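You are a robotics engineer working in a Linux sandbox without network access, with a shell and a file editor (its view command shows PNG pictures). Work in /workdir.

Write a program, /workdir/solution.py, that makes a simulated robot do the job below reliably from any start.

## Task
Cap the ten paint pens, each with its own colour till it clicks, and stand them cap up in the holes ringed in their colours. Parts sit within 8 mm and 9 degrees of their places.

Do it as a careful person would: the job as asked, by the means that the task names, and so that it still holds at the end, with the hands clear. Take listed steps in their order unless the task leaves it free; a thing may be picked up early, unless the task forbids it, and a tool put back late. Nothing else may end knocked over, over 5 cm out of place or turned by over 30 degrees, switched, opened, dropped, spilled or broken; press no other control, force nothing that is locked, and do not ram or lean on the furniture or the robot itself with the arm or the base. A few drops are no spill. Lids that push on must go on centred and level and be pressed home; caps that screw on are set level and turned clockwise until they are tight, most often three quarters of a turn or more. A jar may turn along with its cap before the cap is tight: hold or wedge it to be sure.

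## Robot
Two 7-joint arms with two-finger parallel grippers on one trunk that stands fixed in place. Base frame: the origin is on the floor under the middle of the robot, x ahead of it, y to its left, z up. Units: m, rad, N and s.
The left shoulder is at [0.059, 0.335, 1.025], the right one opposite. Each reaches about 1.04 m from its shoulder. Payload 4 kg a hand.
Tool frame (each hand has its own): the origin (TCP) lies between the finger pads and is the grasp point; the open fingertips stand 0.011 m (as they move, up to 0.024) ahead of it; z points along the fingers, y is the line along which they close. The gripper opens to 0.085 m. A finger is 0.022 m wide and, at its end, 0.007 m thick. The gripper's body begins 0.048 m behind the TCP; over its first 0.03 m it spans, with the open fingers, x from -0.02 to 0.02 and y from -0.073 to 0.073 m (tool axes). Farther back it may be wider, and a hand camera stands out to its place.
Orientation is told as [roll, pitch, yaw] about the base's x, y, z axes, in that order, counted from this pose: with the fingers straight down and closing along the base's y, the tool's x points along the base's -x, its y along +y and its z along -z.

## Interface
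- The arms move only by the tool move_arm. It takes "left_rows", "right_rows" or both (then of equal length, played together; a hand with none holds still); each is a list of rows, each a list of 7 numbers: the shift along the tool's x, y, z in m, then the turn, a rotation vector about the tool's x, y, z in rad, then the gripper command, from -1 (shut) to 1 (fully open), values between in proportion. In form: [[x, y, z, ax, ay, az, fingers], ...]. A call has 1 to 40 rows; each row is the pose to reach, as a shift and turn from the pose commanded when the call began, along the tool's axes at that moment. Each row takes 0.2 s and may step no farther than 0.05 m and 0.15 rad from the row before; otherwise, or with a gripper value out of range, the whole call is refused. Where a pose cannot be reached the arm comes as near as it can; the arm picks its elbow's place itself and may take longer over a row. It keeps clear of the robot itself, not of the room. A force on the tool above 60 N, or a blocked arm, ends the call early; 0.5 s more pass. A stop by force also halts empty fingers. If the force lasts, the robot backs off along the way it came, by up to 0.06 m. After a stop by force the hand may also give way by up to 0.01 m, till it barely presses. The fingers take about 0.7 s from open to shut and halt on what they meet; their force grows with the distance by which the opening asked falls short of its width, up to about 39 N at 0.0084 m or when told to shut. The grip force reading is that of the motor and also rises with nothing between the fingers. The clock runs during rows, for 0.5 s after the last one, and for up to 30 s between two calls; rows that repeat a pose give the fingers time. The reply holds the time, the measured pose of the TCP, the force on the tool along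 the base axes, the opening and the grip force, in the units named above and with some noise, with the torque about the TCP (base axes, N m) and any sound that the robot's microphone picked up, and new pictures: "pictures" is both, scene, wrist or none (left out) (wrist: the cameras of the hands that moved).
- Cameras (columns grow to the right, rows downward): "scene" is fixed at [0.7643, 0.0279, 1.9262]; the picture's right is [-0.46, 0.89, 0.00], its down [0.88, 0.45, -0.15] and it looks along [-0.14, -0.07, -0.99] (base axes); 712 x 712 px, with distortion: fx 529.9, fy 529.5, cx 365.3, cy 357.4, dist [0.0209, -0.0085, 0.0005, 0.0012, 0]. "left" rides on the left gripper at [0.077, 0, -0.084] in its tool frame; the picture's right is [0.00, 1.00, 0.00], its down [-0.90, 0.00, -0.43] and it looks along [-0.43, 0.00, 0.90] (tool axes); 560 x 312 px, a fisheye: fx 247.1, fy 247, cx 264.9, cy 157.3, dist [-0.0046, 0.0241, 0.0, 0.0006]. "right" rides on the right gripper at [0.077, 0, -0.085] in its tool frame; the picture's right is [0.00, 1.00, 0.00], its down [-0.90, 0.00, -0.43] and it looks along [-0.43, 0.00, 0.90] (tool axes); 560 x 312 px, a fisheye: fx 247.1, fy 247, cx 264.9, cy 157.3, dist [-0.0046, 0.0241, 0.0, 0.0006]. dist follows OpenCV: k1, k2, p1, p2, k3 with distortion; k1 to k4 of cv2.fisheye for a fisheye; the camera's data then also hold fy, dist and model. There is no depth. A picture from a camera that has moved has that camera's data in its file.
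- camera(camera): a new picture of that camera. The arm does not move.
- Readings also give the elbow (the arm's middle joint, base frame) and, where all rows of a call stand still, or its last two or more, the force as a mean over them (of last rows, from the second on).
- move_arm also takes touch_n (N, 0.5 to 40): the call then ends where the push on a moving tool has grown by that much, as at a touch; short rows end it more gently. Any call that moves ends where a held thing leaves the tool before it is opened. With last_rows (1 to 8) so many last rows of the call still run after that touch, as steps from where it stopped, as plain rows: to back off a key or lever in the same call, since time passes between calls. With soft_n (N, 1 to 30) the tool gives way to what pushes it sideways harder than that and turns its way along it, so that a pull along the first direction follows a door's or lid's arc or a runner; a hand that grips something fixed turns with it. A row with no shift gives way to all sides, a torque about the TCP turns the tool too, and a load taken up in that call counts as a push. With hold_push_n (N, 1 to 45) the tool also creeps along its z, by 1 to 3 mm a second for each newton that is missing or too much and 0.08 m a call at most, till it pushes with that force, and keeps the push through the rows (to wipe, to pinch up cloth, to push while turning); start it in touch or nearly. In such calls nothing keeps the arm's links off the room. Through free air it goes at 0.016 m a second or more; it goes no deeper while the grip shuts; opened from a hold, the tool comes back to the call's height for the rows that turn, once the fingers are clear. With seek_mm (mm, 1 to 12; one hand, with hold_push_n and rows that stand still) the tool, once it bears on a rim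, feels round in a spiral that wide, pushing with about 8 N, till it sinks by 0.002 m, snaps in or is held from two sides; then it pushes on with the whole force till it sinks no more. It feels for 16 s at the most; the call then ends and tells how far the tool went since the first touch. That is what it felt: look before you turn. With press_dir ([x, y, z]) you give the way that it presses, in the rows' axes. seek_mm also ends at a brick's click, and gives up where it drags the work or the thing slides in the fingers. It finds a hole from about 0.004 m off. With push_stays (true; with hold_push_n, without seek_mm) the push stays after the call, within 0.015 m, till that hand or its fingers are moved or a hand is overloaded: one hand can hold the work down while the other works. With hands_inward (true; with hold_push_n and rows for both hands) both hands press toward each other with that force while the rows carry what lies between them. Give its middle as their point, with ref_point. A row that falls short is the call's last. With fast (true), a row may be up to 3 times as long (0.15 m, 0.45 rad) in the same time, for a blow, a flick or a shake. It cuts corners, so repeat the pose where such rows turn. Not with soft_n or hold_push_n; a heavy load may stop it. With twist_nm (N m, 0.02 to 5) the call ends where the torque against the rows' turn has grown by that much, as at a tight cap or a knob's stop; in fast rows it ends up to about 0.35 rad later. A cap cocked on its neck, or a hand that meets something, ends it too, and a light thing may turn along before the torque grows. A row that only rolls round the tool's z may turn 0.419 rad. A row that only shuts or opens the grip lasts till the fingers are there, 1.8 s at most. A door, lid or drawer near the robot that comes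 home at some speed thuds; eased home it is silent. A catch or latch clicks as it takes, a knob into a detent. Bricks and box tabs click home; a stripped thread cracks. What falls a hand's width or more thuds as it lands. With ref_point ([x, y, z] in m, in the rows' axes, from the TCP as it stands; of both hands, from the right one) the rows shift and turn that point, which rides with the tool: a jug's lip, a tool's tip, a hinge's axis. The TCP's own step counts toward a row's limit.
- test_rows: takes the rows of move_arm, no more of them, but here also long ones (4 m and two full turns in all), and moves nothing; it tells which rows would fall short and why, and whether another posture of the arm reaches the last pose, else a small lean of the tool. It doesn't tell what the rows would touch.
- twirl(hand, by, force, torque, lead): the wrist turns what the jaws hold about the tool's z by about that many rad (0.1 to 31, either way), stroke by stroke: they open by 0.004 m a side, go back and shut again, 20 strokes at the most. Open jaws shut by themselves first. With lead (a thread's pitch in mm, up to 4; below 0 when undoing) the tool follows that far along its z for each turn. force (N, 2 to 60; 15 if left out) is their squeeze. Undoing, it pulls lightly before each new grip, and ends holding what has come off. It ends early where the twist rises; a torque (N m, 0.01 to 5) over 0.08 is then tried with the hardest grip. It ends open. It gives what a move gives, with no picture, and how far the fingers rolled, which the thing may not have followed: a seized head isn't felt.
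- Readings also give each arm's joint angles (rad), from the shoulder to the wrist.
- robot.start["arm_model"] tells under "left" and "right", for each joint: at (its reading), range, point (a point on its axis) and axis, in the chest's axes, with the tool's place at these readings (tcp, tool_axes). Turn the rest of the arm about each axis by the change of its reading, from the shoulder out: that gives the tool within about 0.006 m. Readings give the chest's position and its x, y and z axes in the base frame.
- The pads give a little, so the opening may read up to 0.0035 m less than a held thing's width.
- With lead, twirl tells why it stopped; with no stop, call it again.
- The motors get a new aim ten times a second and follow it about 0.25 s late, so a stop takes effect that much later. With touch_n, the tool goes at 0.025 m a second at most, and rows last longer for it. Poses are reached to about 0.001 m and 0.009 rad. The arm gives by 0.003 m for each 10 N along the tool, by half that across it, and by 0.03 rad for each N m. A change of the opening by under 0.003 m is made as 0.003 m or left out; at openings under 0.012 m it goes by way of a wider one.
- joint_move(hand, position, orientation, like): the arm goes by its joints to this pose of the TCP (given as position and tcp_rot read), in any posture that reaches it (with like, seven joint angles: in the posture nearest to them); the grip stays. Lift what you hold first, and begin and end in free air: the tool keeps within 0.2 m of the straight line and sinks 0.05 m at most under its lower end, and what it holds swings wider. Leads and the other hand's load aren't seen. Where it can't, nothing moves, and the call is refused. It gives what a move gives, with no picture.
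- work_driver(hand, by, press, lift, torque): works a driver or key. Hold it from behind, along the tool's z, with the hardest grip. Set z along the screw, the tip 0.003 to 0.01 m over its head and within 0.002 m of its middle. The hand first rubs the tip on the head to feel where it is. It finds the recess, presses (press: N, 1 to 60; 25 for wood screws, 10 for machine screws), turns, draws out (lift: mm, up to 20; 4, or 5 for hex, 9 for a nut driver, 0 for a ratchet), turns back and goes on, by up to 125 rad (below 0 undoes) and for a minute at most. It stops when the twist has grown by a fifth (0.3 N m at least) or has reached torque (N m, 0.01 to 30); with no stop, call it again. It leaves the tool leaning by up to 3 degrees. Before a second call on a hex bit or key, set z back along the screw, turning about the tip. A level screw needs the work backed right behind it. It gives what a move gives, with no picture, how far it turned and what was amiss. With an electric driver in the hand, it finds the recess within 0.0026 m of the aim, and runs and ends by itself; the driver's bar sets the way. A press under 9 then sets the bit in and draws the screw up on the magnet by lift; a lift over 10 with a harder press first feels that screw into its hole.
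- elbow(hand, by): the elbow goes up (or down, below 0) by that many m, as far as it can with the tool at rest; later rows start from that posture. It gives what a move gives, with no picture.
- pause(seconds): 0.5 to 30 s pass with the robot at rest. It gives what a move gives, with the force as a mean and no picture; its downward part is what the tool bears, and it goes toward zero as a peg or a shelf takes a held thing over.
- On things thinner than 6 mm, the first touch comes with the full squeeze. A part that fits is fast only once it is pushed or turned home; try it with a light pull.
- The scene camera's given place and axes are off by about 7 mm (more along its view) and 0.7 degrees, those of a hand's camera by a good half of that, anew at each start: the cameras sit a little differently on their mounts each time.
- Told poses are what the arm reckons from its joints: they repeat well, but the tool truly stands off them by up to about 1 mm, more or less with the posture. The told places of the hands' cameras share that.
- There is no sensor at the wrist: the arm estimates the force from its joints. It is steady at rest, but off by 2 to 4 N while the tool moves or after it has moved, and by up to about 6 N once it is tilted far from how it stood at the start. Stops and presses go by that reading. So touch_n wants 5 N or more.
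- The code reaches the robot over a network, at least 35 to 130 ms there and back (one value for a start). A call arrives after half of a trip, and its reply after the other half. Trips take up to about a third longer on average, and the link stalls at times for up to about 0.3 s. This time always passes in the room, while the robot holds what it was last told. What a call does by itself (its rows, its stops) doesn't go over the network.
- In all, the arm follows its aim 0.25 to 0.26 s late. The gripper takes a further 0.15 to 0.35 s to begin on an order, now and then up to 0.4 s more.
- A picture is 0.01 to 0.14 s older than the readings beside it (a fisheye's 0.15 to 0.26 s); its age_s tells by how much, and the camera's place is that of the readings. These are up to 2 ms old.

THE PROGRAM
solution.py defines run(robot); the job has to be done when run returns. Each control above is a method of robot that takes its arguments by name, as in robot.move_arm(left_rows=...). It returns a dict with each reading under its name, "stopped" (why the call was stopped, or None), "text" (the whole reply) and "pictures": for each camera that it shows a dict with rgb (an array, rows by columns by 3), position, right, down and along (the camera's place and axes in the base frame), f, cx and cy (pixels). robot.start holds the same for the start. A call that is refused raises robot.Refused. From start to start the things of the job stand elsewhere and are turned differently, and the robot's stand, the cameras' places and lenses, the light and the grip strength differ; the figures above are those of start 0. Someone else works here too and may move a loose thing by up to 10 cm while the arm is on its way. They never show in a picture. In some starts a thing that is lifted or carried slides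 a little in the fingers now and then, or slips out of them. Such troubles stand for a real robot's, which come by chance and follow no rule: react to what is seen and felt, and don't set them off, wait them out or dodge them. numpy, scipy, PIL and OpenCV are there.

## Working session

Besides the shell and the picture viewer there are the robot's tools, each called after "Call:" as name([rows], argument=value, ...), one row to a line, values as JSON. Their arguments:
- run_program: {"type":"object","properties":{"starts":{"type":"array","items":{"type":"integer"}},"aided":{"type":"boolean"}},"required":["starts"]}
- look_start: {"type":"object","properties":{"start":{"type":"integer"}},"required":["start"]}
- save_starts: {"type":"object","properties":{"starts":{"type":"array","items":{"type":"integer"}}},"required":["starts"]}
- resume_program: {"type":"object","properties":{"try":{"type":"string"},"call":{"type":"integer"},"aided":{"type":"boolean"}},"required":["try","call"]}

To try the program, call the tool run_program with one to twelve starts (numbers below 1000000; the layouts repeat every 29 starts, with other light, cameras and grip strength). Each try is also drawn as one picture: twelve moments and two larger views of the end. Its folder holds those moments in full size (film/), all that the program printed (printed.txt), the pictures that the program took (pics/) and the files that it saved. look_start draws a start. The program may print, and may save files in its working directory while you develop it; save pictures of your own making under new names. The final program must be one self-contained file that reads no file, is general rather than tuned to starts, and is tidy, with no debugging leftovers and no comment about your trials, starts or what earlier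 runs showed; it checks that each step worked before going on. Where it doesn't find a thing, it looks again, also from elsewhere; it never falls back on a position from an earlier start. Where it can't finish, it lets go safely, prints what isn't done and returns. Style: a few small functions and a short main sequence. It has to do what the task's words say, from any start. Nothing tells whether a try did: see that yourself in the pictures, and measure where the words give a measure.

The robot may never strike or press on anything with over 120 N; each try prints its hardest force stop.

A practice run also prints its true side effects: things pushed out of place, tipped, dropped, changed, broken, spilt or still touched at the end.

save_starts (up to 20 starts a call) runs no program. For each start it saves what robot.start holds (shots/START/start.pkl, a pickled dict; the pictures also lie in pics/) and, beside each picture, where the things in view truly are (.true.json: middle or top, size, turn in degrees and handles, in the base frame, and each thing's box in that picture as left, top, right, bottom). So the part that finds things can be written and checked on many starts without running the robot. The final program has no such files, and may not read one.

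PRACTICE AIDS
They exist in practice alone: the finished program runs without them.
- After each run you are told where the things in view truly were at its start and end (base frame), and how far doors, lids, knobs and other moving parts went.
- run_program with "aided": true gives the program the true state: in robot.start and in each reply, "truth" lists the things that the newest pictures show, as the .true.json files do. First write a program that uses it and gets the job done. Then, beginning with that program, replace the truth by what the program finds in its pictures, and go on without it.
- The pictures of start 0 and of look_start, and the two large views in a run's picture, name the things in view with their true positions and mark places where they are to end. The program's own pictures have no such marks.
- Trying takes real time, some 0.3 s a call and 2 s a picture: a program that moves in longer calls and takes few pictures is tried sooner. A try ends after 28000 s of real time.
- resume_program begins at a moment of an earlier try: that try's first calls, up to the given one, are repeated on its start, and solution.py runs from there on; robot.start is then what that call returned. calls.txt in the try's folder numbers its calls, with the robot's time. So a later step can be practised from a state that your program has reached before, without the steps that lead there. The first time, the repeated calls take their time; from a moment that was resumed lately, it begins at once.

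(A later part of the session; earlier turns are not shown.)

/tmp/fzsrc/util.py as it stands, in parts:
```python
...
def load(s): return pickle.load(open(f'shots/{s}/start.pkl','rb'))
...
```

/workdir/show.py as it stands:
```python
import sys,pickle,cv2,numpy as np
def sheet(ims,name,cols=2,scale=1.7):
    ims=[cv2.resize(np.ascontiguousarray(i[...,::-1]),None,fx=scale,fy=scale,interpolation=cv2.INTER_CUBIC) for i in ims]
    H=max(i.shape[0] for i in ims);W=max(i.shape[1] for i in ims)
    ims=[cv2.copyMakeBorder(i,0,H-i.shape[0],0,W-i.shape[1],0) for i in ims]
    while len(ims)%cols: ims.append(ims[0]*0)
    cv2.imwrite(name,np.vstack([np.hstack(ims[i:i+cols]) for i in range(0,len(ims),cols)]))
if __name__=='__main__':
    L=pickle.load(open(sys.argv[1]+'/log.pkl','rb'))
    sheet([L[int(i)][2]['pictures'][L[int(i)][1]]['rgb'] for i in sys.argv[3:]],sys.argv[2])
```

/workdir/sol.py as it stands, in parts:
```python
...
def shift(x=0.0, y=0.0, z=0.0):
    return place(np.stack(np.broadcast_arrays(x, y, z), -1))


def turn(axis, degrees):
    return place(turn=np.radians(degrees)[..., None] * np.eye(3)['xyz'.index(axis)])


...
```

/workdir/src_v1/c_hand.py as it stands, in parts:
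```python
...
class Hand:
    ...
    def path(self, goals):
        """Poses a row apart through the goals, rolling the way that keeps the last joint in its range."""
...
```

```bash
cd /workdir && ls && ls -d */029* 2>/dev/null; D=$(ls -d */029_start132* | head -1); ls $D; cat $D/printed.txt; sed -n 405,440p $D/calls.txt | cut -c1-400; cat rv.py | head -60; cat cp.py
```

```text
base.py
c1.py
c2.py
c3.py
cache
ch1.py
ch10.py
ch2.py
ch3.py
ch4.py
ch5.py
ch6.py
ch7.py
ch8.py
ch9.py
cols.pkl
cols2.pkl
cp.py
ctx.sh
dbg.py
drops.py
e1.py
e2.py
e3.py
e4.py
e5.py
e6.py
e7.py
e8.py
edit.py
endview.py
ev_drop.py
ev_find.py
ev_hand.out
ev_hand.py
ev_near.py
exp.py
exp2.py
final_v6.py
final_v7.py
final_v8.py
final_v9.py
firstshort.py
fuzz.py
grips.py
holds.py
joints.pkl
jumps.py
kin.py
lg.sh
log.txt
mk.sh
mkcache.py
mock.py
model.py
outl.py
pics
pics.pkl
presses.py
probe1.py
probe2.py
probe3.py
probe4.py
probe5.py
probe6.py
runs
rv.py
seq.py
shots
show.py
slides.py
sol.py
sol_ev.py
solution.py
src
src_v1
src_v2
src_v3
src_v4
src_v5
src_v6
src_v7
src_v8
src_v9
start0
states.pkl
t1.py
t2.py
t25.py
t3.py
t30.py
t31.py
t32.py
t33.py
t34.py
t35.py
t36.py
t37.py
t38.py
t39.py
t4.py
t40.py
t41.py
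t42.py
t43.py
t44.py
t45.py
t46.py
t47.py
t48.py
t49.py
t50.py
t51.py
t52.py
t53.py
t54.py
t55.py
t56.py
t57.py
t58.py
t60.py
t61.py
t62.py
t63.py
t64.py
t65.py
t66.py
tk.py
tv1.py
tv2.py
tv3.py
tv4.py
util.py
v
variants.py
vis0.py
widths.py
runs/029_start132
runs/029_start133
runs/029_start134
runs/029_start135
runs/029_start136
runs/029_start137
runs/029_start138
runs/029_start139
calls.txt
film
film.png
pics
printed.txt
solution.py
Setback: the brown cap slipped from the right hand
Setback: the black cap slipped from the left hand
Setback: there is no room to grip the black cap
Setback: the teal cap was missed
Setback: the black cap is not where it was
Setback: the black cap is not to be seen
Setback: the black cap is not to be seen
Setback: the black cap is not to be seen
Not done: black
405 594.7 s camera
406 595.6 s test_rows
407 600.7 s move_arm
408 600.8 s camera
409 602.5 s move_arm
410 602.6 s camera
411 604.3 s move_arm
412 605.5 s move_arm
413 606.8 s move_arm
414 607.0 s test_rows
415 612.1 s move_arm
416 612.1 s camera
417 613.7 s move_arm
418 613.8 s camera
419 615.3 s move_arm
420 616.5 s move_arm
421 617.9 s move_arm
422 617.9 s camera
423 618.2 s test_rows
424 624.3 s move_arm
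425 624.4 s camera
426 624.6 s camera
427 627.2 s move_arm
428 627.3 s test_rows
429 633.2 s move_arm
430 633.3 s camera
431 633.4 s camera
432 633.6 s test_rows
433 637.0 s move_arm
434 637.0 s camera
435 637.2 s camera
436 637.4 s test_rows
437 640.2 s move_arm
438 640.2 s camera
439 640.4 s camera
440 656.8 s test_rows
"""replay helpers for pics.pkl"""
import sys,pickle,cv2,numpy as np,types,glob
sys.path.insert(0,'/workdir')
import sol as S
from show import sheet
np.set_printoptions(suppress=True,precision=1,linewidth=200)
def load(run):
    d=f'/workdir/runs/{run}' if not run.startswith('/') else run
    return pickle.load(open(d+'/pics.pkl','rb'))
def rgb(r): return cv2.imdecode(r['pic']['rgb'],1)
def hands(r,mounts=None):
    hs=[]
    for i,(n,h) in enumerate(zip(('left','right'),r['hands'])):
        o=S.Hand.__new__(S.Hand); o.__dict__.update(h); o.name=n; o.side=1-2*i; o.shoulder=np.array([.059,.335*o.side,1.025]); o.joints=[0]*7; o.shunned=[]; o.opening=0
        if mounts is not None: o.mount=mounts[i]
        if o.load: o.load=S.Thing(*o.load,o.pose@o.hold)
        hs.append(o)
    return hs
def view(r,mounts=None,mask=True):
    hs=hands(r,mounts); return S.View(dict(r['pic'],rgb=rgb(r)),hs[r['cam']=='right'],[p for h in hs for p in h.pieces()] if mask else [])
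def things(r): return [S.Thing(*t) for t in r['things']]
def draw(v,ths,scale=2,crop=None,gamma=.7,col=(255,255,0),pieces=()):
    im=(255*(v.picture['rgb']/255.)**gamma).astype(np.uint8); im=cv2.resize(im,None,fx=scale,fy=scale,interpolation=cv2.INTER_CUBIC)
    for q in [S.apply(t.pose,p) for t in ths if t.pose is not None for _,p in t.parts()]+list(pieces):
        if S.apply(np.linalg.inv(v.pose),q)[:,2].min()>.005:
            e=v.pixels(S.outline(q,v.pose[:3,3],.002)[0])
            for u in (e+.5)*scale-.5:
                if 0<=u[0]<im.shape[1]-1 and 0<=u[1]<im.shape[0]-1: im[int(round(u[1])),int(round(u[0]))]=col
    if crop is not None:
        c,w,h=crop; c=v.pixels(np.array([c]))[0] if len(c)==3 else c
        im=cv2.getRectSubPix(im,(w*scale,h*scale),(float(c[0]*scale),float(c[1]*scale)))
    return im
if __name__=='__main__':
    L=load(sys.argv[1]); ims=[]
    for i in sys.argv[2:]:
        r=L[int(i)-1]; ims.append(draw(view(r,mask=False),things(r)))
    sheet(ims,'v/a.png',2,.85)
import sys,glob
from PIL import Image, ImageDraw
r=glob.glob('runs/%s'%sys.argv[1])[0]
cams=[int(l.split()[0]) for l in open(r+'/calls.txt') if l.split()[3]=='camera']
fs=[f for f in sorted(glob.glob(r+'/pics/*.png')) if '000_' not in f]
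assert len(cams)==len(fs),(len(cams),len(fs))
want=[int(a) for a in sys.argv[2:]]
W,H=560,312
n=(len(want)+1)//2
im=Image.new('RGB',(W*2,H*n))
for i,c in enumerate(want):
    f=fs[cams.index(c)]
    p=Image.open(f).convert('RGB'); ImageDraw.Draw(p).text((3,3),'C%d %s'%(c,f.split('/')[-1]),fill='yellow'); im.paste(p,(i%2*W,i//2*H))
im.save('v/a.png')
```

```bash
cd /workdir && ls runs/029_start132/pics | sed -n 1,8p; ls runs/029_start132/pics | wc -l; cat holds.py | head -50; cat slides.py | head -50; cat drops.py | head -40; python3 cp.py 029_start132 416 418 422 425 426 430
```

```text
000_left.json
000_left.png
000_right.json
000_right.png
000_scene.json
000_scene.png
004_left.json
004_left.png
496
import re,sys,glob
import numpy as np
np.set_printoptions(suppress=True,precision=1,linewidth=200)
rows=[]
for run in sys.argv[1:]:
  for f in sorted(glob.glob(f'runs/{run}*/log.txt')):
    col=tag=''
    for l in open(f):
        if 'FINISH_PEN' in l: col=l.split()[-1]
        m=re.search(r' p\d+ (PRESS_CAP|HAND_OVER|STAND_PEN)',l)
        if m: tag=m[1][:5]
        m=re.search(r' p(\d+) +hold (\w+) (cap|pen|capped pen) \[(.*?)\] -> \[(.*?)\] match (\S+) true \(array\(\[(.*?)\]\), (\d+), (\d+)',l)
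        if m:
            b,a=(np.array(m[k].split(),float) for k in(4,5)); t=np.array(m[7].split(','),float)
            rows.append((f[5:-8].replace('_start',':'),m[1],col,tag,m[3],b,a,t,float(m[6]),int(m[8])-int(m[9])))
print(len(rows))
for kind in('cap','pen','capped pen'):
  for tag in('PRESS','HAND_','STAND'):
    R=[r for r in rows if r[4]==kind and r[3]==tag]
    if R:
        e=np.array([np.r_[r[6][:2]-r[7][:2],r[9]] for r in R]); print(kind,tag,len(R),'median',np.median(e,0),'p90',np.percentile(abs(e-np.median(e,0)),90,0),'max',abs(e).max(0))
for r in rows:
    eb=np.linalg.norm(r[5][:2]-r[7][:2]); ea=np.linalg.norm(r[6][:2]-r[7][:2])
    if eb>5 or ea>4.5 or abs(r[9])>4 or abs((r[5][2]-r[6][2]+180)%360-180)>7: print(*r[:5],r[5],'->',r[6],'true',r[7][:2],r[8],'tilt err',r[9],'BAD'*int(ea>4.5 or abs(r[9])>4))
import re,sys,glob
import numpy as np
np.set_printoptions(suppress=True,precision=1,linewidth=200)
for run in sys.argv[1:]:
  for f in sorted(glob.glob(f'runs/{run}*/log.txt')):
    out={}
    tag=''
    for l in open(f):
        m=re.search(r' p\d+ (PRESS_CAP|HAND_OVER|STAND_PEN)',l)
        if m: tag=m[1][:5]
        m=re.search(r' p(\d+) +hold (\w+) (cap|pen|capped pen) \[(.*?)\] -> \[(.*?)\] match (\S+) true (?:\(array\(\[(.*?)\]\))?',l)
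        if m:
            b,a=(np.array(m[k].split(),float) for k in(4,5)); t=np.array(m[7].split(','),float) if m[7] else a
            out.setdefault((m[3],tag),[]).append(np.round(t[1]-b[1],1))
    print(f)
    for k,v in out.items(): print('   ',k,*v)
import glob,pickle,sys,numpy as np
rows=[]
for d in sorted(glob.glob(f'runs/{sys.argv[1]}_*')):
    P=pickle.load(open(d+'/pics.pkl','rb')); T={}
    for p in P[-18:]:
        T.update({t['name']:t for t in p['truth'] or []})
    for l in open(d+'/drops.txt'):
        c,k,h,x,y,s,e,heard=l.split(); h,x,y,s,e=map(float,(h,x,y,s,e))
        t=T.get(c+(' pen cap' if k=='cap' else ' paint pen'))
        q=np.array(t['centre']) if t else None
        if q is not None and q[2]>0.9: continue
        rows.append((h,k,d[9:],c,round(x-e,2),round(y,2),None if q is None else np.round([q[0]-x,(q[1]-y)*s,q[2]],3),heard))
for r in sorted(rows,key=lambda r:r[:2]): print(*r)
```

View /workdir/v/a.png

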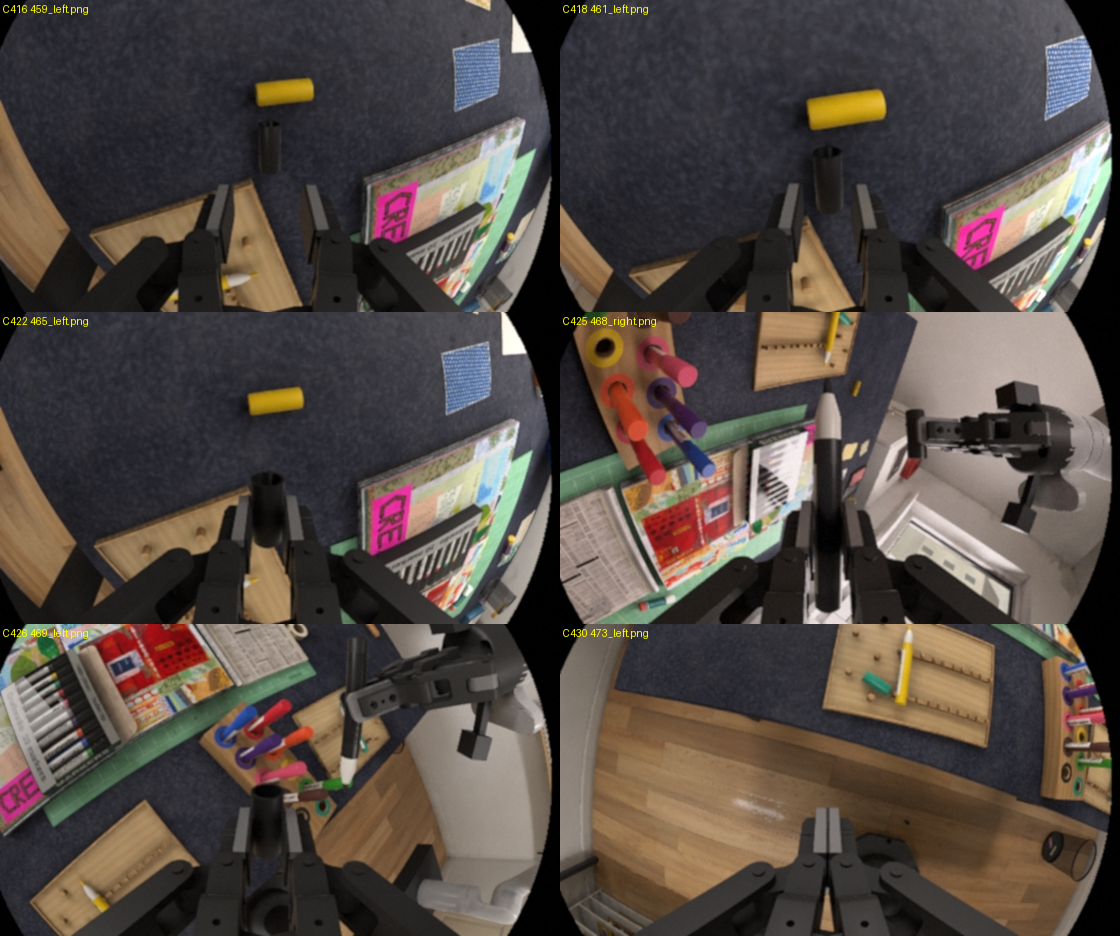

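```bash
cd /workdir && cat runs/029_start132/pics/465_left.json; echo; cat seq.py; cat grips.py | head -60; ls runs | awk -F_ '{print $1}' | uniq -c | tail -14; ls runs/028_start125
```

```text
{"position": [0.7641, 0.5148, 0.9507], "right": [0.9567, -0.2343, 0.1728], "down": [-0.2868, -0.86, 0.4219], "along": [0.0498, -0.4532, -0.8901], "f": 247.1, "cx": 264.9, "cy": 157.3, "fy": 247.0, "dist": [-0.0046, 0.0241, 0.0, 0.0006], "model": "fisheye", "age_s": 0.227}
import sys
for s in sys.argv[1:]:
    L=[l.split() for l in open(f'runs/{s}/calls.txt')]
    print(s,''.join({'camera':f' C{l[0]}','move_arm':'m','test_rows':'t','elbow':'e','joint_move':'J'}.get(l[3],'?') for l in L))
import re,sys,glob
rows=[]
for run in sys.argv[1:]:
  for f in sorted(glob.glob(f'runs/{run}*/log.txt')):
    L=open(f).read().split('\n')
    for i,l in enumerate(L):
        m=re.search(r'grip (\w+) (\w+) (cap|pen|capped pen) cost ([\d.]+) \[(.*)\] gap (\S+)',l)
        if m:
            h=m[1][0]; ws=[]; res='ok'
            for x in L[i+1:i+12]:
                if re.search(r'SETBACK|PUT_DOWN',x): res=x.split(' p')[-1].split(' ',1)[-1][:30] if 'PUT' in x else x.split('SETBACK')[1][-22:]; break
                if re.search(r' p\d+ [A-Z_]{4,}|mouth',x): break
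                w=re.search(h+r'\* p\[[^]]*\] w([\d.]+) F\[([^]]*)\]',x)
                if w: ws.append((float(w[1]),float(w[2].split()[2])))
            v=list(map(float,m[5].split()))
            rows.append((m[3],v[1],f[5:-8].replace('_start',':'),m[2],m[4],v,m[6],ws[2:4],res))
for r in sorted(rows):
    if (r[0]=='cap' and r[1]<4) or (r[0]!='cap' and r[1]<6) or r[-1]!='ok': print(r[0],*r[2:])
print(len(rows))
     10 015
     12 016
      8 017
      8 018
      8 019
      4 020
      8 021
      1 022
      1 023
      6 024
      8 025
      2 026
      2 028
      8 029ls: cannot access 'runs/028_start125': No such file or directory
```

```bash
cd /workdir && ls runs | tail -45 | tr '\n' ' '; cat > depth.py <<'E'
import sys,glob,json,re,numpy as np
sys.path.insert(0,'/workdir')
import sol as S
np.set_printoptions(suppress=True,precision=1,linewidth=200)
def cam(f):
    j=json.load(open(f)); T=np.eye(4); T[:3,3]=j['position']; R=np.column_stack([j[a] for a in('right','down','along')]); u,_,v=np.linalg.svd(R); T[:3,:3]=u@v; return T
rows=[]
for r in sorted(glob.glob('runs/*_start1[0-9][0-9]')):
    L=[l.split() for l in open(r+'/calls.txt')]
    s=''.join({'camera':'C','move_arm':'m','test_rows':'t','elbow':'e','joint_move':'J'}.get(l[3],'?') for l in L)
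    cams=[i for i,c in enumerate(s) if c=='C']
    fs=[f for f in sorted(glob.glob(r+'/pics/*.json')) if '/000_' not in f]
    if len(cams)!=len(fs): print('skip',r); continue
    F=dict(zip(cams,fs))
    M={}
    for h in('left','right'):
        T=np.linalg.inv(S.turn('y',180))@cam(f'{r}/pics/000_{h}.json'); T[:3,3]=(0.077,0,-0.0845); M[h]=T
    for m in re.finditer(r'(?<=mmm)Ce*t+m+CC',s):
        i=m.start(); h='left' if 'left' in F[i] else 'right'
        P=cam(F[i])@np.linalg.inv(M[h])
        G=S.shift(z=-0.02)@P@S.shift(z=0.06)
        tip=(G@[0,0,S.TIP,1])[:3]
        after=s[m.end():m.end()+8]
        rows.append((r[-3:],int(L[i][0]),h,tip*1000,np.degrees(np.arccos(-G[2,2])),np.degrees(np.arcsin(G[2,1])),np.degrees(np.arcsin(G[2,0])),after))
z=np.array([r[3][2] for r in rows]); print(len(rows)); print(np.histogram(z,np.arange(758,800,1.0)))
for r in rows:
    if r[0]=='132' or not r[-1].startswith('mmm'): print(r[0],r[1],r[2],r[3],'tilt %.0f roll %.0f lean %.0f'%r[4:7],r[7])
E
OMP_NUM_THREADS=1 python3 depth.py
```

```text
019_start111 019_start112 019_start113 019_start114 019_start115 020_start104 020_start106 020_start111 020_start112 021_start116 021_start117 021_start118 021_start119 021_start120 021_start121 021_start122 021_start123 022_start122 023_start122 024_start103 024_start116 024_start118 024_start121 024_start122 024_start123 025_start124 025_start125 025_start126 025_start127 025_start128 025_start129 025_start130 025_start131 026_start124 026_start128 028_start128 028_start9 029_start132 029_start133 029_start134 029_start135 029_start136 029_start137 029_start138 029_start139 skip runs/022_start122
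skip runs/023_start122
521
(array([  0,   2,  11,  83, 137,  54,  13,   2,   4,  10,  42,  41,  36,  11,   2,   3,   0,   0,   0,   0,   0,   0,   0,   0,   0,   3,  12,  30,  25,   0,   0,   0,   0,   0,   0,   0,   0,   0,
         0,   0,   0]), array([758., 759., 760., 761., 762., 763., 764., 765., 766., 767., 768., 769., 770., 771., 772., 773., 774., 775., 776., 777., 778., 779., 780., 781., 782., 783., 784., 785., 786., 787., 788., 789.,
       790., 791., 792., 793., 794., 795., 796., 797., 798., 799.]))
132 44 left [634.7 371.3 786.6] tilt 2 roll 0 lean 2 mmmmmmmm
132 92 right [ 608.2 -413.8  785.3] tilt 1 roll -0 lean 1 mmmmmtmC
132 137 left [748.3 354.8 786.6] tilt 7 roll 0 lean 7 mmmmmmmm
132 186 right [ 559.1 -369.3  762.3] tilt 5 roll -5 lean -0 mmmmmtmC
132 247 right [ 685.7 -497.   761.8] tilt 0 roll -0 lean -0 mmmmmtmC
132 306 right [ 684.2 -498.4  761.5] tilt 0 roll -0 lean 0 mmmmmtmC
132 376 right [ 654.  -477.1  761.8] tilt 0 roll -0 lean 0 mmmmmtmC
132 422 left [774.4 433.5 764.5] tilt 10 roll 10 lean 0 mtmCCtmC
132 476 left [794.2 475.9 764.3] tilt 14 roll -0 lean 14 mmmmmetm
132 554 left [684.8 451.5 762.4] tilt 9 roll -0 lean -9 mmmmmtmC
```

Call:
run_program(starts=[140,141,142,143,144,145,146,147], aided=false)

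```text
start 140: the program ran to its end; ended at 833 s after 547 calls; force stops 0; side effects: none; picture: runs/030_start140/film.png
truly, at the start (base frame, m): pen stand middle [0.756, 0.042, 0.783], turned 3.0 degrees; red paint pen middle [0.723, 0.205, 0.781], turned -90.0 degrees; orange paint pen middle [0.704, -0.296, 0.781], turned -88.0 degrees; yellow paint pen middle [0.723, 0.273, 0.781], turned -90.0 degrees; green paint pen middle [0.723, 0.137, 0.781], turned -90.0 degrees; teal paint pen middle [0.707, -0.364, 0.781], turned -88.0 degrees; blue paint pen middle [0.706, -0.33, 0.781], turned -88.0 degrees; purple paint pen middle [0.723, 0.239, 0.781], turned -90.0 degrees; pink paint pen middle [0.703, -0.262, 0.781], turned -88.0 degrees; brown paint pen middle [0.709, -0.398, 0.781], turned -88.0 degrees; black paint pen middle [0.723, 0.171, 0.781], turned -90.0 degrees; red pen cap middle [0.652, -0.476, 0.774], turned -174.0 degrees; orange pen cap middle [0.746, -0.472, 0.786], turned -88.0 degrees; yellow pen cap middle [0.827, 0.367, 0.768], turned -176.0 degrees; green pen cap middle [0.779, -0.483, 0.774], turned -78.0 degrees; teal pen cap middle [0.648, 0.316, 0.786], turned 162.0 degrees
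truly, at the end (base frame, m): pen stand middle [0.756, 0.042, 0.783], turned 3.0 degrees; red paint pen middle [0.675, 0.062, 0.834], turned -151.0 degrees; orange paint pen middle [0.721, 0.063, 0.835], turned -24.0 degrees; yellow paint pen middle [0.767, 0.066, 0.836], turned -9.0 degrees; green paint pen middle [0.812, 0.069, 0.836], turned -129.0 degrees; teal paint pen middle [0.858, 0.07, 0.837], turned -12.0 degrees; blue paint pen middle [0.654, 0.015, 0.834], turned -31.0 degrees; purple paint pen middle [0.7, 0.016, 0.835], turned -164.0 degrees; pink paint pen middle [0.745, 0.019, 0.835], turned 12.0 degrees; brown paint pen middle [0.792, 0.02, 0.836], turned -54.0 degrees; black paint pen middle [0.838, 0.022, 0.837], turned -58.0 degrees; red pen cap middle [0.674, 0.062, 0.885], turned -47.0 degrees; orange pen cap middle [0.72, 0.063, 0.886], turned -37.0 degrees; yellow pen cap middle [0.766, 0.066, 0.886], turned 95.0 degrees; green pen cap middle [0.811, 0.069, 0.887], turned -27.0 degrees; teal pen cap middle [0.858, 0.07, 0.887], turned 170.0 degrees
All ten pens are capped and stand in their holes.

start 141: the program ran to its end; ended at 1145 s after 1990 calls; force stops 0; side effects: pen purple cap is still touched; picture: runs/030_start141/film.png
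truly, at the start (base frame, m): pen stand middle [0.726, -0.175, 0.781], turned -179.0 degrees; red paint pen middle [0.723, 0.155, 0.781], turned -90.0 degrees; orange paint pen middle [0.731, -0.308, 0.781], turned -85.0 degrees; yellow paint pen middle [0.723, 0.223, 0.781], turned -90.0 degrees; green paint pen middle [0.723, 0.087, 0.781], turned -90.0 degrees; teal paint pen middle [0.737, -0.375, 0.781], turned -85.0 degrees; blue paint pen middle [0.734, -0.342, 0.781], turned -85.0 degrees; purple paint pen middle [0.723, 0.189, 0.781], turned -90.0 degrees; pink paint pen middle [0.728, -0.274, 0.781], turned -85.0 degrees; brown paint pen middle [0.74, -0.409, 0.781], turned -85.0 degrees; black paint pen middle [0.723, 0.121, 0.781], turned -90.0 degrees; red pen cap middle [0.725, -0.449, 0.774], turned -159.0 degrees; orange pen cap middle [0.813, -0.534, 0.768], turned 91.0 degrees; yellow pen cap middle [0.626, 0.225, 0.768], turned -1.0 degrees; green pen cap middle [0.618, -0.479, 0.768], turned -39.0 degrees; teal pen cap middle [0.738, 0.297, 0.774], turned 144.0 degrees
truly, at the end (base frame, m): pen stand middle [0.726, -0.175, 0.781], turned -179.0 degrees; red paint pen middle [0.723, 0.154, 0.781], turned -90.0 degrees; orange paint pen middle [0.76, -0.198, 0.834], turned -26.0 degrees; yellow paint pen middle [0.723, 0.222, 0.781], turned -90.0 degrees; green paint pen middle [0.669, -0.199, 0.834], turned -136.0 degrees; teal paint pen middle [0.737, -0.374, 0.781], turned -85.0 degrees; blue paint pen middle [0.829, -0.152, 0.834], turned -61.0 degrees; purple paint pen middle [0.663, -0.033, 0.767], turned -110.0 degrees; pink paint pen middle [0.737, -0.153, 0.834], turned -62.0 degrees; brown paint pen middle [0.739, -0.408, 0.781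], turned -85.0 degrees; black paint pen middle [0.723, 0.12, 0.781], turned -90.0 degrees; red pen cap middle [0.725, -0.448, 0.774], turned -159.0 degrees; orange pen cap middle [0.76, -0.198, 0.885], turned 141.0 degrees; yellow pen cap middle [0.626, 0.225, 0.768], turned -1.0 degrees; green pen cap middle [0.669, -0.199, 0.885], turned -49.0 degrees; teal pen cap middle [0.738, 0.297, 0.774], turned 144.0 degrees
etback: the left hand cannot reach its goal
Setback: the left hand cannot reach its goal
Setback: the left hand cannot reach its goal
Setback: the left hand cannot reach its goal
Setback: the left hand cannot reach its goal
Setback: the left hand cannot reach its goal
Setback: the left hand cannot reach its goal
Setback: the left hand cannot reach its goal
Setback: the left hand cannot reach its goal
Setback: the left hand cannot reach its goal
Setback: the left hand cannot reach its goal
Setback: the left hand cannot reach its goal
Setback: the hands cannot meet at the purple pen with these grips
Setback: the left hand cannot reach its goal
Setback: the left hand cannot reach its goal
Setback: the left hand cannot reach its goal
Setback: the left hand cannot reach its goal
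Setback: the left hand cannot reach its goal
Setback: the left hand cannot reach its goal
Setback: the left hand cannot reach its goal
Setback: the left hand cannot reach its goal
Setback: the left hand cannot reach its goal
Setback: the left hand cannot reach its goal
Setback: the left hand cannot reach its goal
Setback: the left hand cannot reach its goal
Setback: the left hand cannot reach its goal
Setback: the left hand cannot reach its goal
Setback: the left hand cannot reach its goal
Setback: the left hand cannot reach its goal
Setback: the left hand cannot reach its goal
Setback: the left hand cannot reach its goal
Setback: the left hand cannot reach its goal
Setback: the left hand cannot reach its goal
Setback: the left hand cannot reach its goal
Setback: the left hand cannot reach its goal
Setback: the left hand cannot reach its goal
Setback: the left hand cannot reach its goal
Setback: the left hand cannot reach its goal
Setback: the left hand cannot reach its goal
Setback: the left hand cannot reach its goal
Setback: the left hand cannot reach its goal
Setback: the left hand cannot reach its goal
Setback: the left hand cannot reach its goal
Setback: the left hand cannot reach its goal
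Setback: the left hand cannot reach its goal
Setback: the left hand cannot reach its goal
Setback: the left hand cannot reach its goal
Setback: the left hand cannot reach its goal
Setback: the left hand cannot reach its goal
Setback: the left hand cannot reach its goal
Setback: the left hand cannot reach its goal
Setback: the left hand cannot reach its goal
Setback: the left hand cannot reach its goal
Setback: the left hand cannot reach its goal
Not done: red, yellow, teal, purple, brown, black

start 142: the program ran to its end; ended at 850 s after 564 calls; force stops 0; side effects: none; picture: runs/030_start142/film.png
truly, at the start (base frame, m): pen stand middle [0.583, -0.02, 0.781], turned 27.0 degrees; red paint pen middle [0.59, 0.224, 0.781], turned -86.0 degrees; orange paint pen middle [0.573, -0.221, 0.781], turned -90.0 degrees; yellow paint pen middle [0.585, 0.292, 0.781], turned -86.0 degrees; green paint pen middle [0.594, 0.156, 0.781], turned -86.0 degrees; teal paint pen middle [0.573, -0.289, 0.781], turned -90.0 degrees; blue paint pen middle [0.573, -0.255, 0.781], turned -90.0 degrees; purple paint pen middle [0.587, 0.258, 0.781], turned -86.0 degrees; pink paint pen middle [0.573, -0.187, 0.781], turned -90.0 degrees; brown paint pen middle [0.573, -0.323, 0.781], turned -90.0 degrees; black paint pen middle [0.592, 0.19, 0.781], turned -86.0 degrees; red pen cap middle [0.594, -0.397, 0.774], turned -9.0 degrees; orange pen cap middle [0.69, -0.417, 0.768], turned 89.0 degrees; yellow pen cap middle [0.473, 0.325, 0.768], turned -13.0 degrees; green pen cap middle [0.586, -0.434, 0.768], turned -90.0 degrees; teal pen cap middle [0.52, 0.327, 0.786], turned -86.0 degrees
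truly, at the end (base frame, m): pen stand middle [0.583, -0.02, 0.781], turned 27.0 degrees; red paint pen middle [0.501, -0.035, 0.834], turned -97.0 degrees; orange paint pen middle [0.542, -0.014, 0.834], turned -92.0 degrees; yellow paint pen middle [0.584, 0.006, 0.834], turned 4.0 degrees; green paint pen middle [0.624, 0.027, 0.834], turned -156.0 degrees; teal paint pen middle [0.666, 0.047, 0.834], turned -35.0 degrees; blue paint pen middle [0.501, -0.087, 0.834], turned 3.0 degrees; purple paint pen middle [0.543, -0.067, 0.834], turned -94.0 degrees; pink paint pen middle [0.583, -0.047, 0.834], turned 3.0 degrees; brown paint pen middle [0.625, -0.026, 0.834], turned -99.0 degrees; black paint pen middle [0.667, -0.005, 0.834], turned -8.0 degrees; red pen cap middle [0.501, -0.035, 0.885], turned -173.0 degrees; orange pen cap middle [0.542, -0.014, 0.885], turned 170.0 degrees; yellow pen cap middle [0.584, 0.006, 0.885], turned 129.0 degrees; green pen cap middle [0.624, 0.027, 0.885], turned 146.0 degrees; teal pen cap middle [0.666, 0.047, 0.885], turned -109.0 degrees
All ten pens are capped and stand in their holes.

start 143: the program ran to its end; ended at 800 s after 550 calls; force stops 0; side effects: none; picture: runs/030_start143/film.png
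truly, at the start (base frame, m): pen stand middle [0.656, 0.06, 0.781], turned 51.0 degrees; red paint pen middle [0.626, 0.3, 0.781], turned -91.0 degrees; orange paint pen middle [0.622, -0.151, 0.781], turned -92.0 degrees; yellow paint pen middle [0.626, 0.368, 0.781], turned -91.0 degrees; green paint pen middle [0.625, 0.232, 0.781], turned -91.0 degrees; teal paint pen middle [0.619, -0.219, 0.781], turned -92.0 degrees; blue paint pen middle [0.62, -0.185, 0.781], turned -92.0 degrees; purple paint pen middle [0.626, 0.334, 0.781], turned -91.0 degrees; pink paint pen middle [0.623, -0.117, 0.781], turned -92.0 degrees; brown paint pen middle [0.618, -0.253, 0.781], turned -92.0 degrees; black paint pen middle [0.625, 0.266, 0.781], turned -91.0 degrees; red pen cap middle [0.494, -0.216, 0.768], turned -38.0 degrees; orange pen cap middle [0.722, -0.377, 0.768], turned -47.0 degrees; yellow pen cap middle [0.629, 0.408, 0.786], turned -91.0 degrees; green pen cap middle [0.666, -0.335, 0.774], turned 125.0 degrees; teal pen cap middle [0.515, 0.274, 0.768], turned 177.0 degrees
truly, at the end (base frame, m): pen stand middle [0.656, 0.06, 0.781], turned 51.0 degrees; red paint pen middle [0.586, 0.012, 0.834], turned -110.0 degrees; orange paint pen middle [0.617, 0.048, 0.834], turned -138.0 degrees; yellow paint pen middle [0.646, 0.083, 0.834], turned 177.0 degrees; green paint pen middle [0.675, 0.119, 0.834], turned -107.0 degrees; teal paint pen middle [0.703, 0.155, 0.835], turned -29.0 degrees; blue paint pen middle [0.609, -0.033, 0.834], turned -47.0 degrees; purple paint pen middle [0.639, 0.002, 0.834], turned -158.0 degrees; pink paint pen middle [0.667, 0.037, 0.835], turned -19.0 degrees; brown paint pen middle [0.696, 0.072, 0.835], turned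 -105.0 degrees; black paint pen middle [0.724, 0.108, 0.835], turned -64.0 degrees; red pen cap middle [0.586, 0.012, 0.885], turned 44.0 degrees; orange pen cap middle [0.617, 0.048, 0.885], turned -24.0 degrees; yellow pen cap middle [0.645, 0.083, 0.885], turned -150.0 degrees; green pen cap middle [0.674, 0.119, 0.885], turned 161.0 degrees; teal pen cap middle [0.703, 0.156, 0.885], turned -169.0 degrees
All ten pens are capped and stand in their holes.

start 144: the program ran to its end; ended at 905 s after 557 calls; force stops 0; side effects: none; picture: runs/030_start144/film.png
truly, at the start (base frame, m): pen stand middle [0.695, -0.008, 0.781], turned -61.0 degrees; red paint pen middle [0.7, 0.252, 0.781], turned -89.0 degrees; orange paint pen middle [0.673, -0.221, 0.781], turned -90.0 degrees; yellow paint pen middle [0.699, 0.32, 0.781], turned -89.0 degrees; green paint pen middle [0.702, 0.184, 0.781], turned -89.0 degrees; teal paint pen middle [0.673, -0.289, 0.781], turned -90.0 degrees; blue paint pen middle [0.673, -0.255, 0.781], turned -90.0 degrees; purple paint pen middle [0.699, 0.286, 0.781], turned -89.0 degrees; pink paint pen middle [0.673, -0.187, 0.781], turned -90.0 degrees; brown paint pen middle [0.673, -0.323, 0.781], turned -90.0 degrees; black paint pen middle [0.701, 0.218, 0.781], turned -89.0 degrees; red pen cap middle [0.639, -0.358, 0.774], turned -154.0 degrees; orange pen cap middle [0.708, -0.354, 0.774], turned -174.0 degrees; yellow pen cap middle [0.664, 0.362, 0.774], turned -151.0 degrees; green pen cap middle [0.745, -0.384, 0.774], turned 154.0 degrees; teal pen cap middle [0.646, 0.53, 0.768], turned -81.0 degrees
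truly, at the end (base frame, m): pen stand middle [0.695, -0.008, 0.781], turned -61.0 degrees; red paint pen middle [0.677, 0.074, 0.834], turned -143.0 degrees; orange paint pen middle [0.699, 0.033, 0.834], turned -114.0 degrees; yellow paint pen middle [0.722, -0.007, 0.834], turned -157.0 degrees; green paint pen middle [0.744, -0.048, 0.834], turned -161.0 degrees; teal paint pen middle [0.767, -0.087, 0.834], turned -49.0 degrees; blue paint pen middle [0.625, 0.069, 0.834], turned 22.0 degrees; purple paint pen middle [0.647, 0.03, 0.834], turned -132.0 degrees; pink paint pen middle [0.671, -0.01, 0.834], turned 2.0 degrees; brown paint pen middle [0.693, -0.05, 0.834], turned -27.0 degrees; black paint pen middle [0.716, -0.09, 0.834], turned -29.0 degrees; red pen cap middle [0.677, 0.074, 0.885], turned -72.0 degrees; orange pen cap middle [0.699, 0.033, 0.885], turned -27.0 degrees; yellow pen cap middle [0.722, -0.007, 0.885], turned -74.0 degrees; green pen cap middle [0.744, -0.048, 0.885], turned 124.0 degrees; teal pen cap middle [0.767, -0.087, 0.885], turned -151.0 degrees
Setback: the pink cap slipped from the left hand
Setback: the pink cap was missed
All ten pens are capped and stand in their holes.

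start 145: the program ran to its end; ended at 772 s after 531 calls; force stops 0; side effects: none; picture: runs/030_start145/film.png
truly, at the start (base frame, m): pen stand middle [0.689, -0.026, 0.781], turned 40.0 degrees; red paint pen middle [0.673, 0.255, 0.781], turned -90.0 degrees; orange paint pen middle [0.673, -0.221, 0.781], turned -90.0 degrees; yellow paint pen middle [0.673, 0.323, 0.781], turned -90.0 degrees; green paint pen middle [0.673, 0.187, 0.781], turned -90.0 degrees; teal paint pen middle [0.673, -0.289, 0.781], turned -90.0 degrees; blue paint pen middle [0.673, -0.255, 0.781], turned -90.0 degrees; purple paint pen middle [0.673, 0.289, 0.781], turned -90.0 degrees; pink paint pen middle [0.673, -0.187, 0.781], turned -90.0 degrees; brown paint pen middle [0.673, -0.323, 0.781], turned -90.0 degrees; black paint pen middle [0.673, 0.221, 0.781], turned -90.0 degrees; red pen cap middle [0.609, -0.445, 0.768], turned 49.0 degrees; orange pen cap middle [0.75, -0.507, 0.768], turned 29.0 degrees; yellow pen cap middle [0.567, 0.359, 0.768], turned -147.0 degrees; green pen cap middle [0.783, -0.18, 0.768], turned -161.0 degrees; teal pen cap middle [0.565, 0.429, 0.768], turned 119.0 degrees
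truly, at the end (base frame, m): pen stand middle [0.689, -0.026, 0.781], turned 40.0 degrees; red paint pen middle [0.611, -0.06, 0.834], turned -114.0 degrees; orange paint pen middle [0.647, -0.03, 0.834], turned -135.0 degrees; yellow paint pen middle [0.684, -0.001, 0.834], turned -144.0 degrees; green paint pen middle [0.718, 0.029, 0.834], turned -110.0 degrees; teal paint pen middle [0.755, 0.058, 0.834], turned -29.0 degrees; blue paint pen middle [0.625, -0.11, 0.834], turned -18.0 degrees; purple paint pen middle [0.659, -0.081, 0.834], turned -152.0 degrees; pink paint pen middle [0.695, -0.051, 0.834], turned -29.0 degrees; brown paint pen middle [0.73, -0.022, 0.834], turned -29.0 degrees; black paint pen middle [0.767, 0.009, 0.834], turned -16.0 degrees; red pen cap middle [0.611, -0.06, 0.885], turned -174.0 degrees; orange pen cap middle [0.647, -0.03, 0.885], turned 128.0 degrees; yellow pen cap middle [0.684, -0.001, 0.885], turned 76.0 degrees; green pen cap middle [0.718, 0.029, 0.885], turned 8.0 degrees; teal pen cap middle [0.755, 0.057, 0.885], turned 43.0 degrees
All ten pens are capped and stand in their holes.

start 146: the program ran to its end; ended at 800 s after 524 calls; force stops 0; side effects: none; picture: runs/030_start146/film.png
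truly, at the start (base frame, m): pen stand middle [0.643, -0.064, 0.781], turned -93.0 degrees; red paint pen middle [0.584, 0.174, 0.781], turned -91.0 degrees; orange paint pen middle [0.573, -0.271, 0.781], turned -90.0 degrees; yellow paint pen middle [0.586, 0.242, 0.781], turned -91.0 degrees; green paint pen middle [0.583, 0.106, 0.781], turned -91.0 degrees; teal paint pen middle [0.573, -0.339, 0.781], turned -90.0 degrees; blue paint pen middle [0.573, -0.305, 0.781], turned -90.0 degrees; purple paint pen middle [0.585, 0.208, 0.781], turned -91.0 degrees; pink paint pen middle [0.573, -0.237, 0.781], turned -90.0 degrees; brown paint pen middle [0.573, -0.373, 0.781], turned -90.0 degrees; black paint pen middle [0.583, 0.14, 0.781], turned -91.0 degrees; red pen cap middle [0.711, -0.443, 0.768], turned 147.0 degrees; orange pen cap middle [0.471, -0.417, 0.768], turned 1.0 degrees; yellow pen cap middle [0.473, 0.255, 0.768], turned -5.0 degrees; green pen cap middle [0.676, -0.296, 0.768], turned 178.0 degrees; teal pen cap middle [0.636, 0.31, 0.774], turned 124.0 degrees
truly, at the end (base frame, m): pen stand middle [0.643, -0.064, 0.781], turned -93.0 degrees; red paint pen middle [0.671, 0.016, 0.834], turned -147.0 degrees; orange paint pen middle [0.669, -0.031, 0.834], turned -124.0 degrees; yellow paint pen middle [0.666, -0.077, 0.834], turned -41.0 degrees; green paint pen middle [0.665, -0.122, 0.834], turned -143.0 degrees; teal paint pen middle [0.661, -0.169, 0.834], turned -24.0 degrees; blue paint pen middle [0.626, 0.039, 0.834], turned 20.0 degrees; purple paint pen middle [0.624, -0.007, 0.834], turned -149.0 degrees; pink paint pen middle [0.621, -0.053, 0.834], turned 9.0 degrees; brown paint pen middle [0.62, -0.098, 0.834],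 turned -20.0 degrees; black paint pen middle [0.616, -0.143, 0.834], turned -58.0 degrees; red pen cap middle [0.671, 0.016, 0.885], turned 123.0 degrees; orange pen cap middle [0.669, -0.031, 0.885], turned 160.0 degrees; yellow pen cap middle [0.666, -0.077, 0.885], turned 80.0 degrees; green pen cap middle [0.665, -0.122, 0.885], turned -54.0 degrees; teal pen cap middle [0.661, -0.169, 0.885], turned 60.0 degrees
All ten pens are capped and stand in their holes.

start 147: the program ran to its end; ended at 891 s after 592 calls; force stops 0; side effects: none; picture: runs/030_start147/film.png
truly, at the start (base frame, m): pen stand middle [0.706, -0.013, 0.783], turned 144.0 degrees; red paint pen middle [0.673, 0.205, 0.781], turned -90.0 degrees; orange paint pen middle [0.673, -0.271, 0.781], turned -90.0 degrees; yellow paint pen middle [0.673, 0.273, 0.781], turned -90.0 degrees; green paint pen middle [0.673, 0.137, 0.781], turned -90.0 degrees; teal paint pen middle [0.673, -0.339, 0.781], turned -90.0 degrees; blue paint pen middle [0.673, -0.305, 0.781], turned -90.0 degrees; purple paint pen middle [0.673, 0.239, 0.781], turned -90.0 degrees; pink paint pen middle [0.673, -0.237, 0.781], turned -90.0 degrees; brown paint pen middle [0.673, -0.373, 0.781], turned -90.0 degrees; black paint pen middle [0.673, 0.171, 0.781], turned -90.0 degrees; red pen cap middle [0.576, -0.332, 0.768], turned -1.0 degrees; orange pen cap middle [0.568, -0.474, 0.768], turned 166.0 degrees; yellow pen cap middle [0.776, 0.249, 0.768], turned 179.0 degrees; green pen cap middle [0.75, -0.485, 0.768], turned 93.0 degrees; teal pen cap middle [0.611, 0.313, 0.786], turned -90.0 degrees
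truly, at the end (base frame, m): pen stand middle [0.706, -0.013, 0.783], turned 144.0 degrees; red paint pen middle [0.758, -0.079, 0.836], turned -159.0 degrees; orange paint pen middle [0.72, -0.051, 0.836], turned -107.0 degrees; yellow paint pen middle [0.684, -0.025, 0.835], turned -61.0 degrees; green paint pen middle [0.646, 0.004, 0.835], turned -148.0 degrees; teal paint pen middle [0.609, 0.03, 0.834], turned 27.0 degrees; blue paint pen middle [0.802, -0.055, 0.837], turned -48.0 degrees; purple paint pen middle [0.766, -0.028, 0.836], turned -156.0 degrees; pink paint pen middle [0.727, -0.001, 0.836], turned -24.0 degrees; brown paint pen middle [0.692, 0.027, 0.835], turned -24.0 degrees; black paint pen middle [0.654, 0.053, 0.835], turned -23.0 degrees; red pen cap middle [0.757, -0.079, 0.887], turned 78.0 degrees; orange pen cap middle [0.719, -0.051, 0.886], turned 117.0 degrees; yellow pen cap middle [0.683, -0.025, 0.886], turned 79.0 degrees; green pen cap middle [0.645, 0.004, 0.885], turned 123.0 degrees; teal pen cap middle [0.608, 0.03, 0.885], turned -77.0 degrees
Setback: the purple cap was missed
All ten pens are capped and stand in their holes.
```

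```bash
cd /workdir && uniq -c runs/030_start141/printed.txt | head -30; python3 seq.py 030_start141 | cut -c1-2600; ls runs/030_start141/film
```

```text
      1 Setback: the hands cannot meet at the purple pen with these grips
     38 Setback: the left hand cannot reach its goal
      1 Setback: the hands cannot meet at the purple pen with these grips
     38 Setback: the left hand cannot reach its goal
      1 Setback: the hands cannot meet at the purple pen with these grips
     38 Setback: the left hand cannot reach its goal
      1 Setback: the hands cannot meet at the purple pen with these grips
     41 Setback: the left hand cannot reach its goal
      1 Not done: red, yellow, teal, purple, brown, black
030_start141 eetm C5 C6tm C9 C10tm C13 C14tm C17 C18tm C21 C22tm C25 C26etm C30m C32mmmtm C38m C40mmm C44etm C48 C49mmmmmtm C57 C58mmmmmtm C66 C67mmmm C72 C73tm C76m C78mmmtm C84 C85mmmmmtm C93m C95mmm C99tm C102 C103mmmmmtm C111 C112mmmmmtm C120 C121mmmm C126 C127tm C130m C132mmmtm C138m C140mmm C144tm C147 C148mmmmmtm C156 C157mmmmmtm C165 C166mmmm C171 C172tm C175m C177mmmtm C183m C185mmm C189tm C192 C193mmmmmtm C201 C202mmmmmtm C210 C211mmmm C216 C217tm C220m C222mmmtm C228m C230mmm C234tmmmmmttttmJJttttttttmJJttttttttmJJttttttttmJJttttttttmJJttttttttmJJttttttttmJJttttttttmJJttttttttmJJttttttttmJJttttttttmJJttttttttmJJttttttttmJJttttttttmJJttttttttmJJttttttttmJJttttttttmJJttttttttmJJttttttttmJJttttttttmJJttttttttmJJttttttttmJJttttttttmJJttttttttmJJttttttttmJJttttttttmJJttttttttmJJttttttttmJJttttttttmJJttttttttmJJttttttttmJJttttttttmJJttttttttmJJttttttttmJJttttttttmJJttttttttmJJttttttttmJJttttttttmJJttttttm C662m C664mmmtmmmmmttttmJJttttttttmJJttttttttmJJttttttttmJJttttttttmJJttttttttmJJttttttttmJJttttttttmJJttttttttmJJttttttttmJJttttttttmJJttttttttmJJttttttttmJJttttttttmJJttttttttmJJttttttttmJJttttttttmJJttttttttmJJttttttttmJJttttttttmJJttttttttmJJttttttttmJJttttttttmJJttttttttmJJttttttttmJJttttttttmJJttttttttmJJttttttttmJJttttttttmJJttttttttmJJttttttttmJJttttttttmJJttttttttmJJttttttttmJJttttttttmJJttttttttmJJttttttttmJJttttttttmJJttttttm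 C1095m C1097mmmtmmmmmttttmJJttttttttmJJttttttttmJJttttttttmJJttttttttmJJttttttttmJJttttttttmJJttttttttmJJttttttttmJJttttttttmJJttttttttmJJttttttttmJJttttttttmJJttttttttmJJttttttttmJJttttttttmJJttttttttmJJttttttttmJJttttttttmJJttttttttmJJttttttttmJJttttttttmJJttttttttmJJttttttttmJJttttttttmJJttttttttmJJttttttttmJJttttttttmJJttttttttmJJttttttttmJJttttttttmJJttttttttmJJttttttttmJJttttttttmJJttttttttmJJttttttttmJJttttttttmJJttttttttmJJttttttm C1528m C1530mmmtmmmmmttttmJJttttttttmJJttttttttmJJttttttttmJJttttttttmJJttttttttmJJttttttttmJJttttttttmJJttttttttmJJttttttttmJJttttttttmJJttttttttmJJttttttttmJJttttttttmJJttttttttmJJttttttttmJJttttttttmJJttttttttmJJttttttttmJJttttttttmJJttttttttmJJttttttttmJJttttttttmJJttttttttmJJttttttttmJJttttttttmJJttttttttmJJttttttttmJJttttttttmJJttttttttmJJttttttttmJJttttttttmJJttttttttmJJttttttttmJJttttttttmJJttttttttmJJttttttttmJJttttttttmJJttttttttmJJttttttttmJJttttttttmJJtttt
00_0s.png
01_78s.png
02_108s.png
03_164s.png
04_231s.png
05_288s.png
06_397s.png
07_490s.png
08_673s.png
09_924s.png
10_1024s.png
11_1145s.png
```

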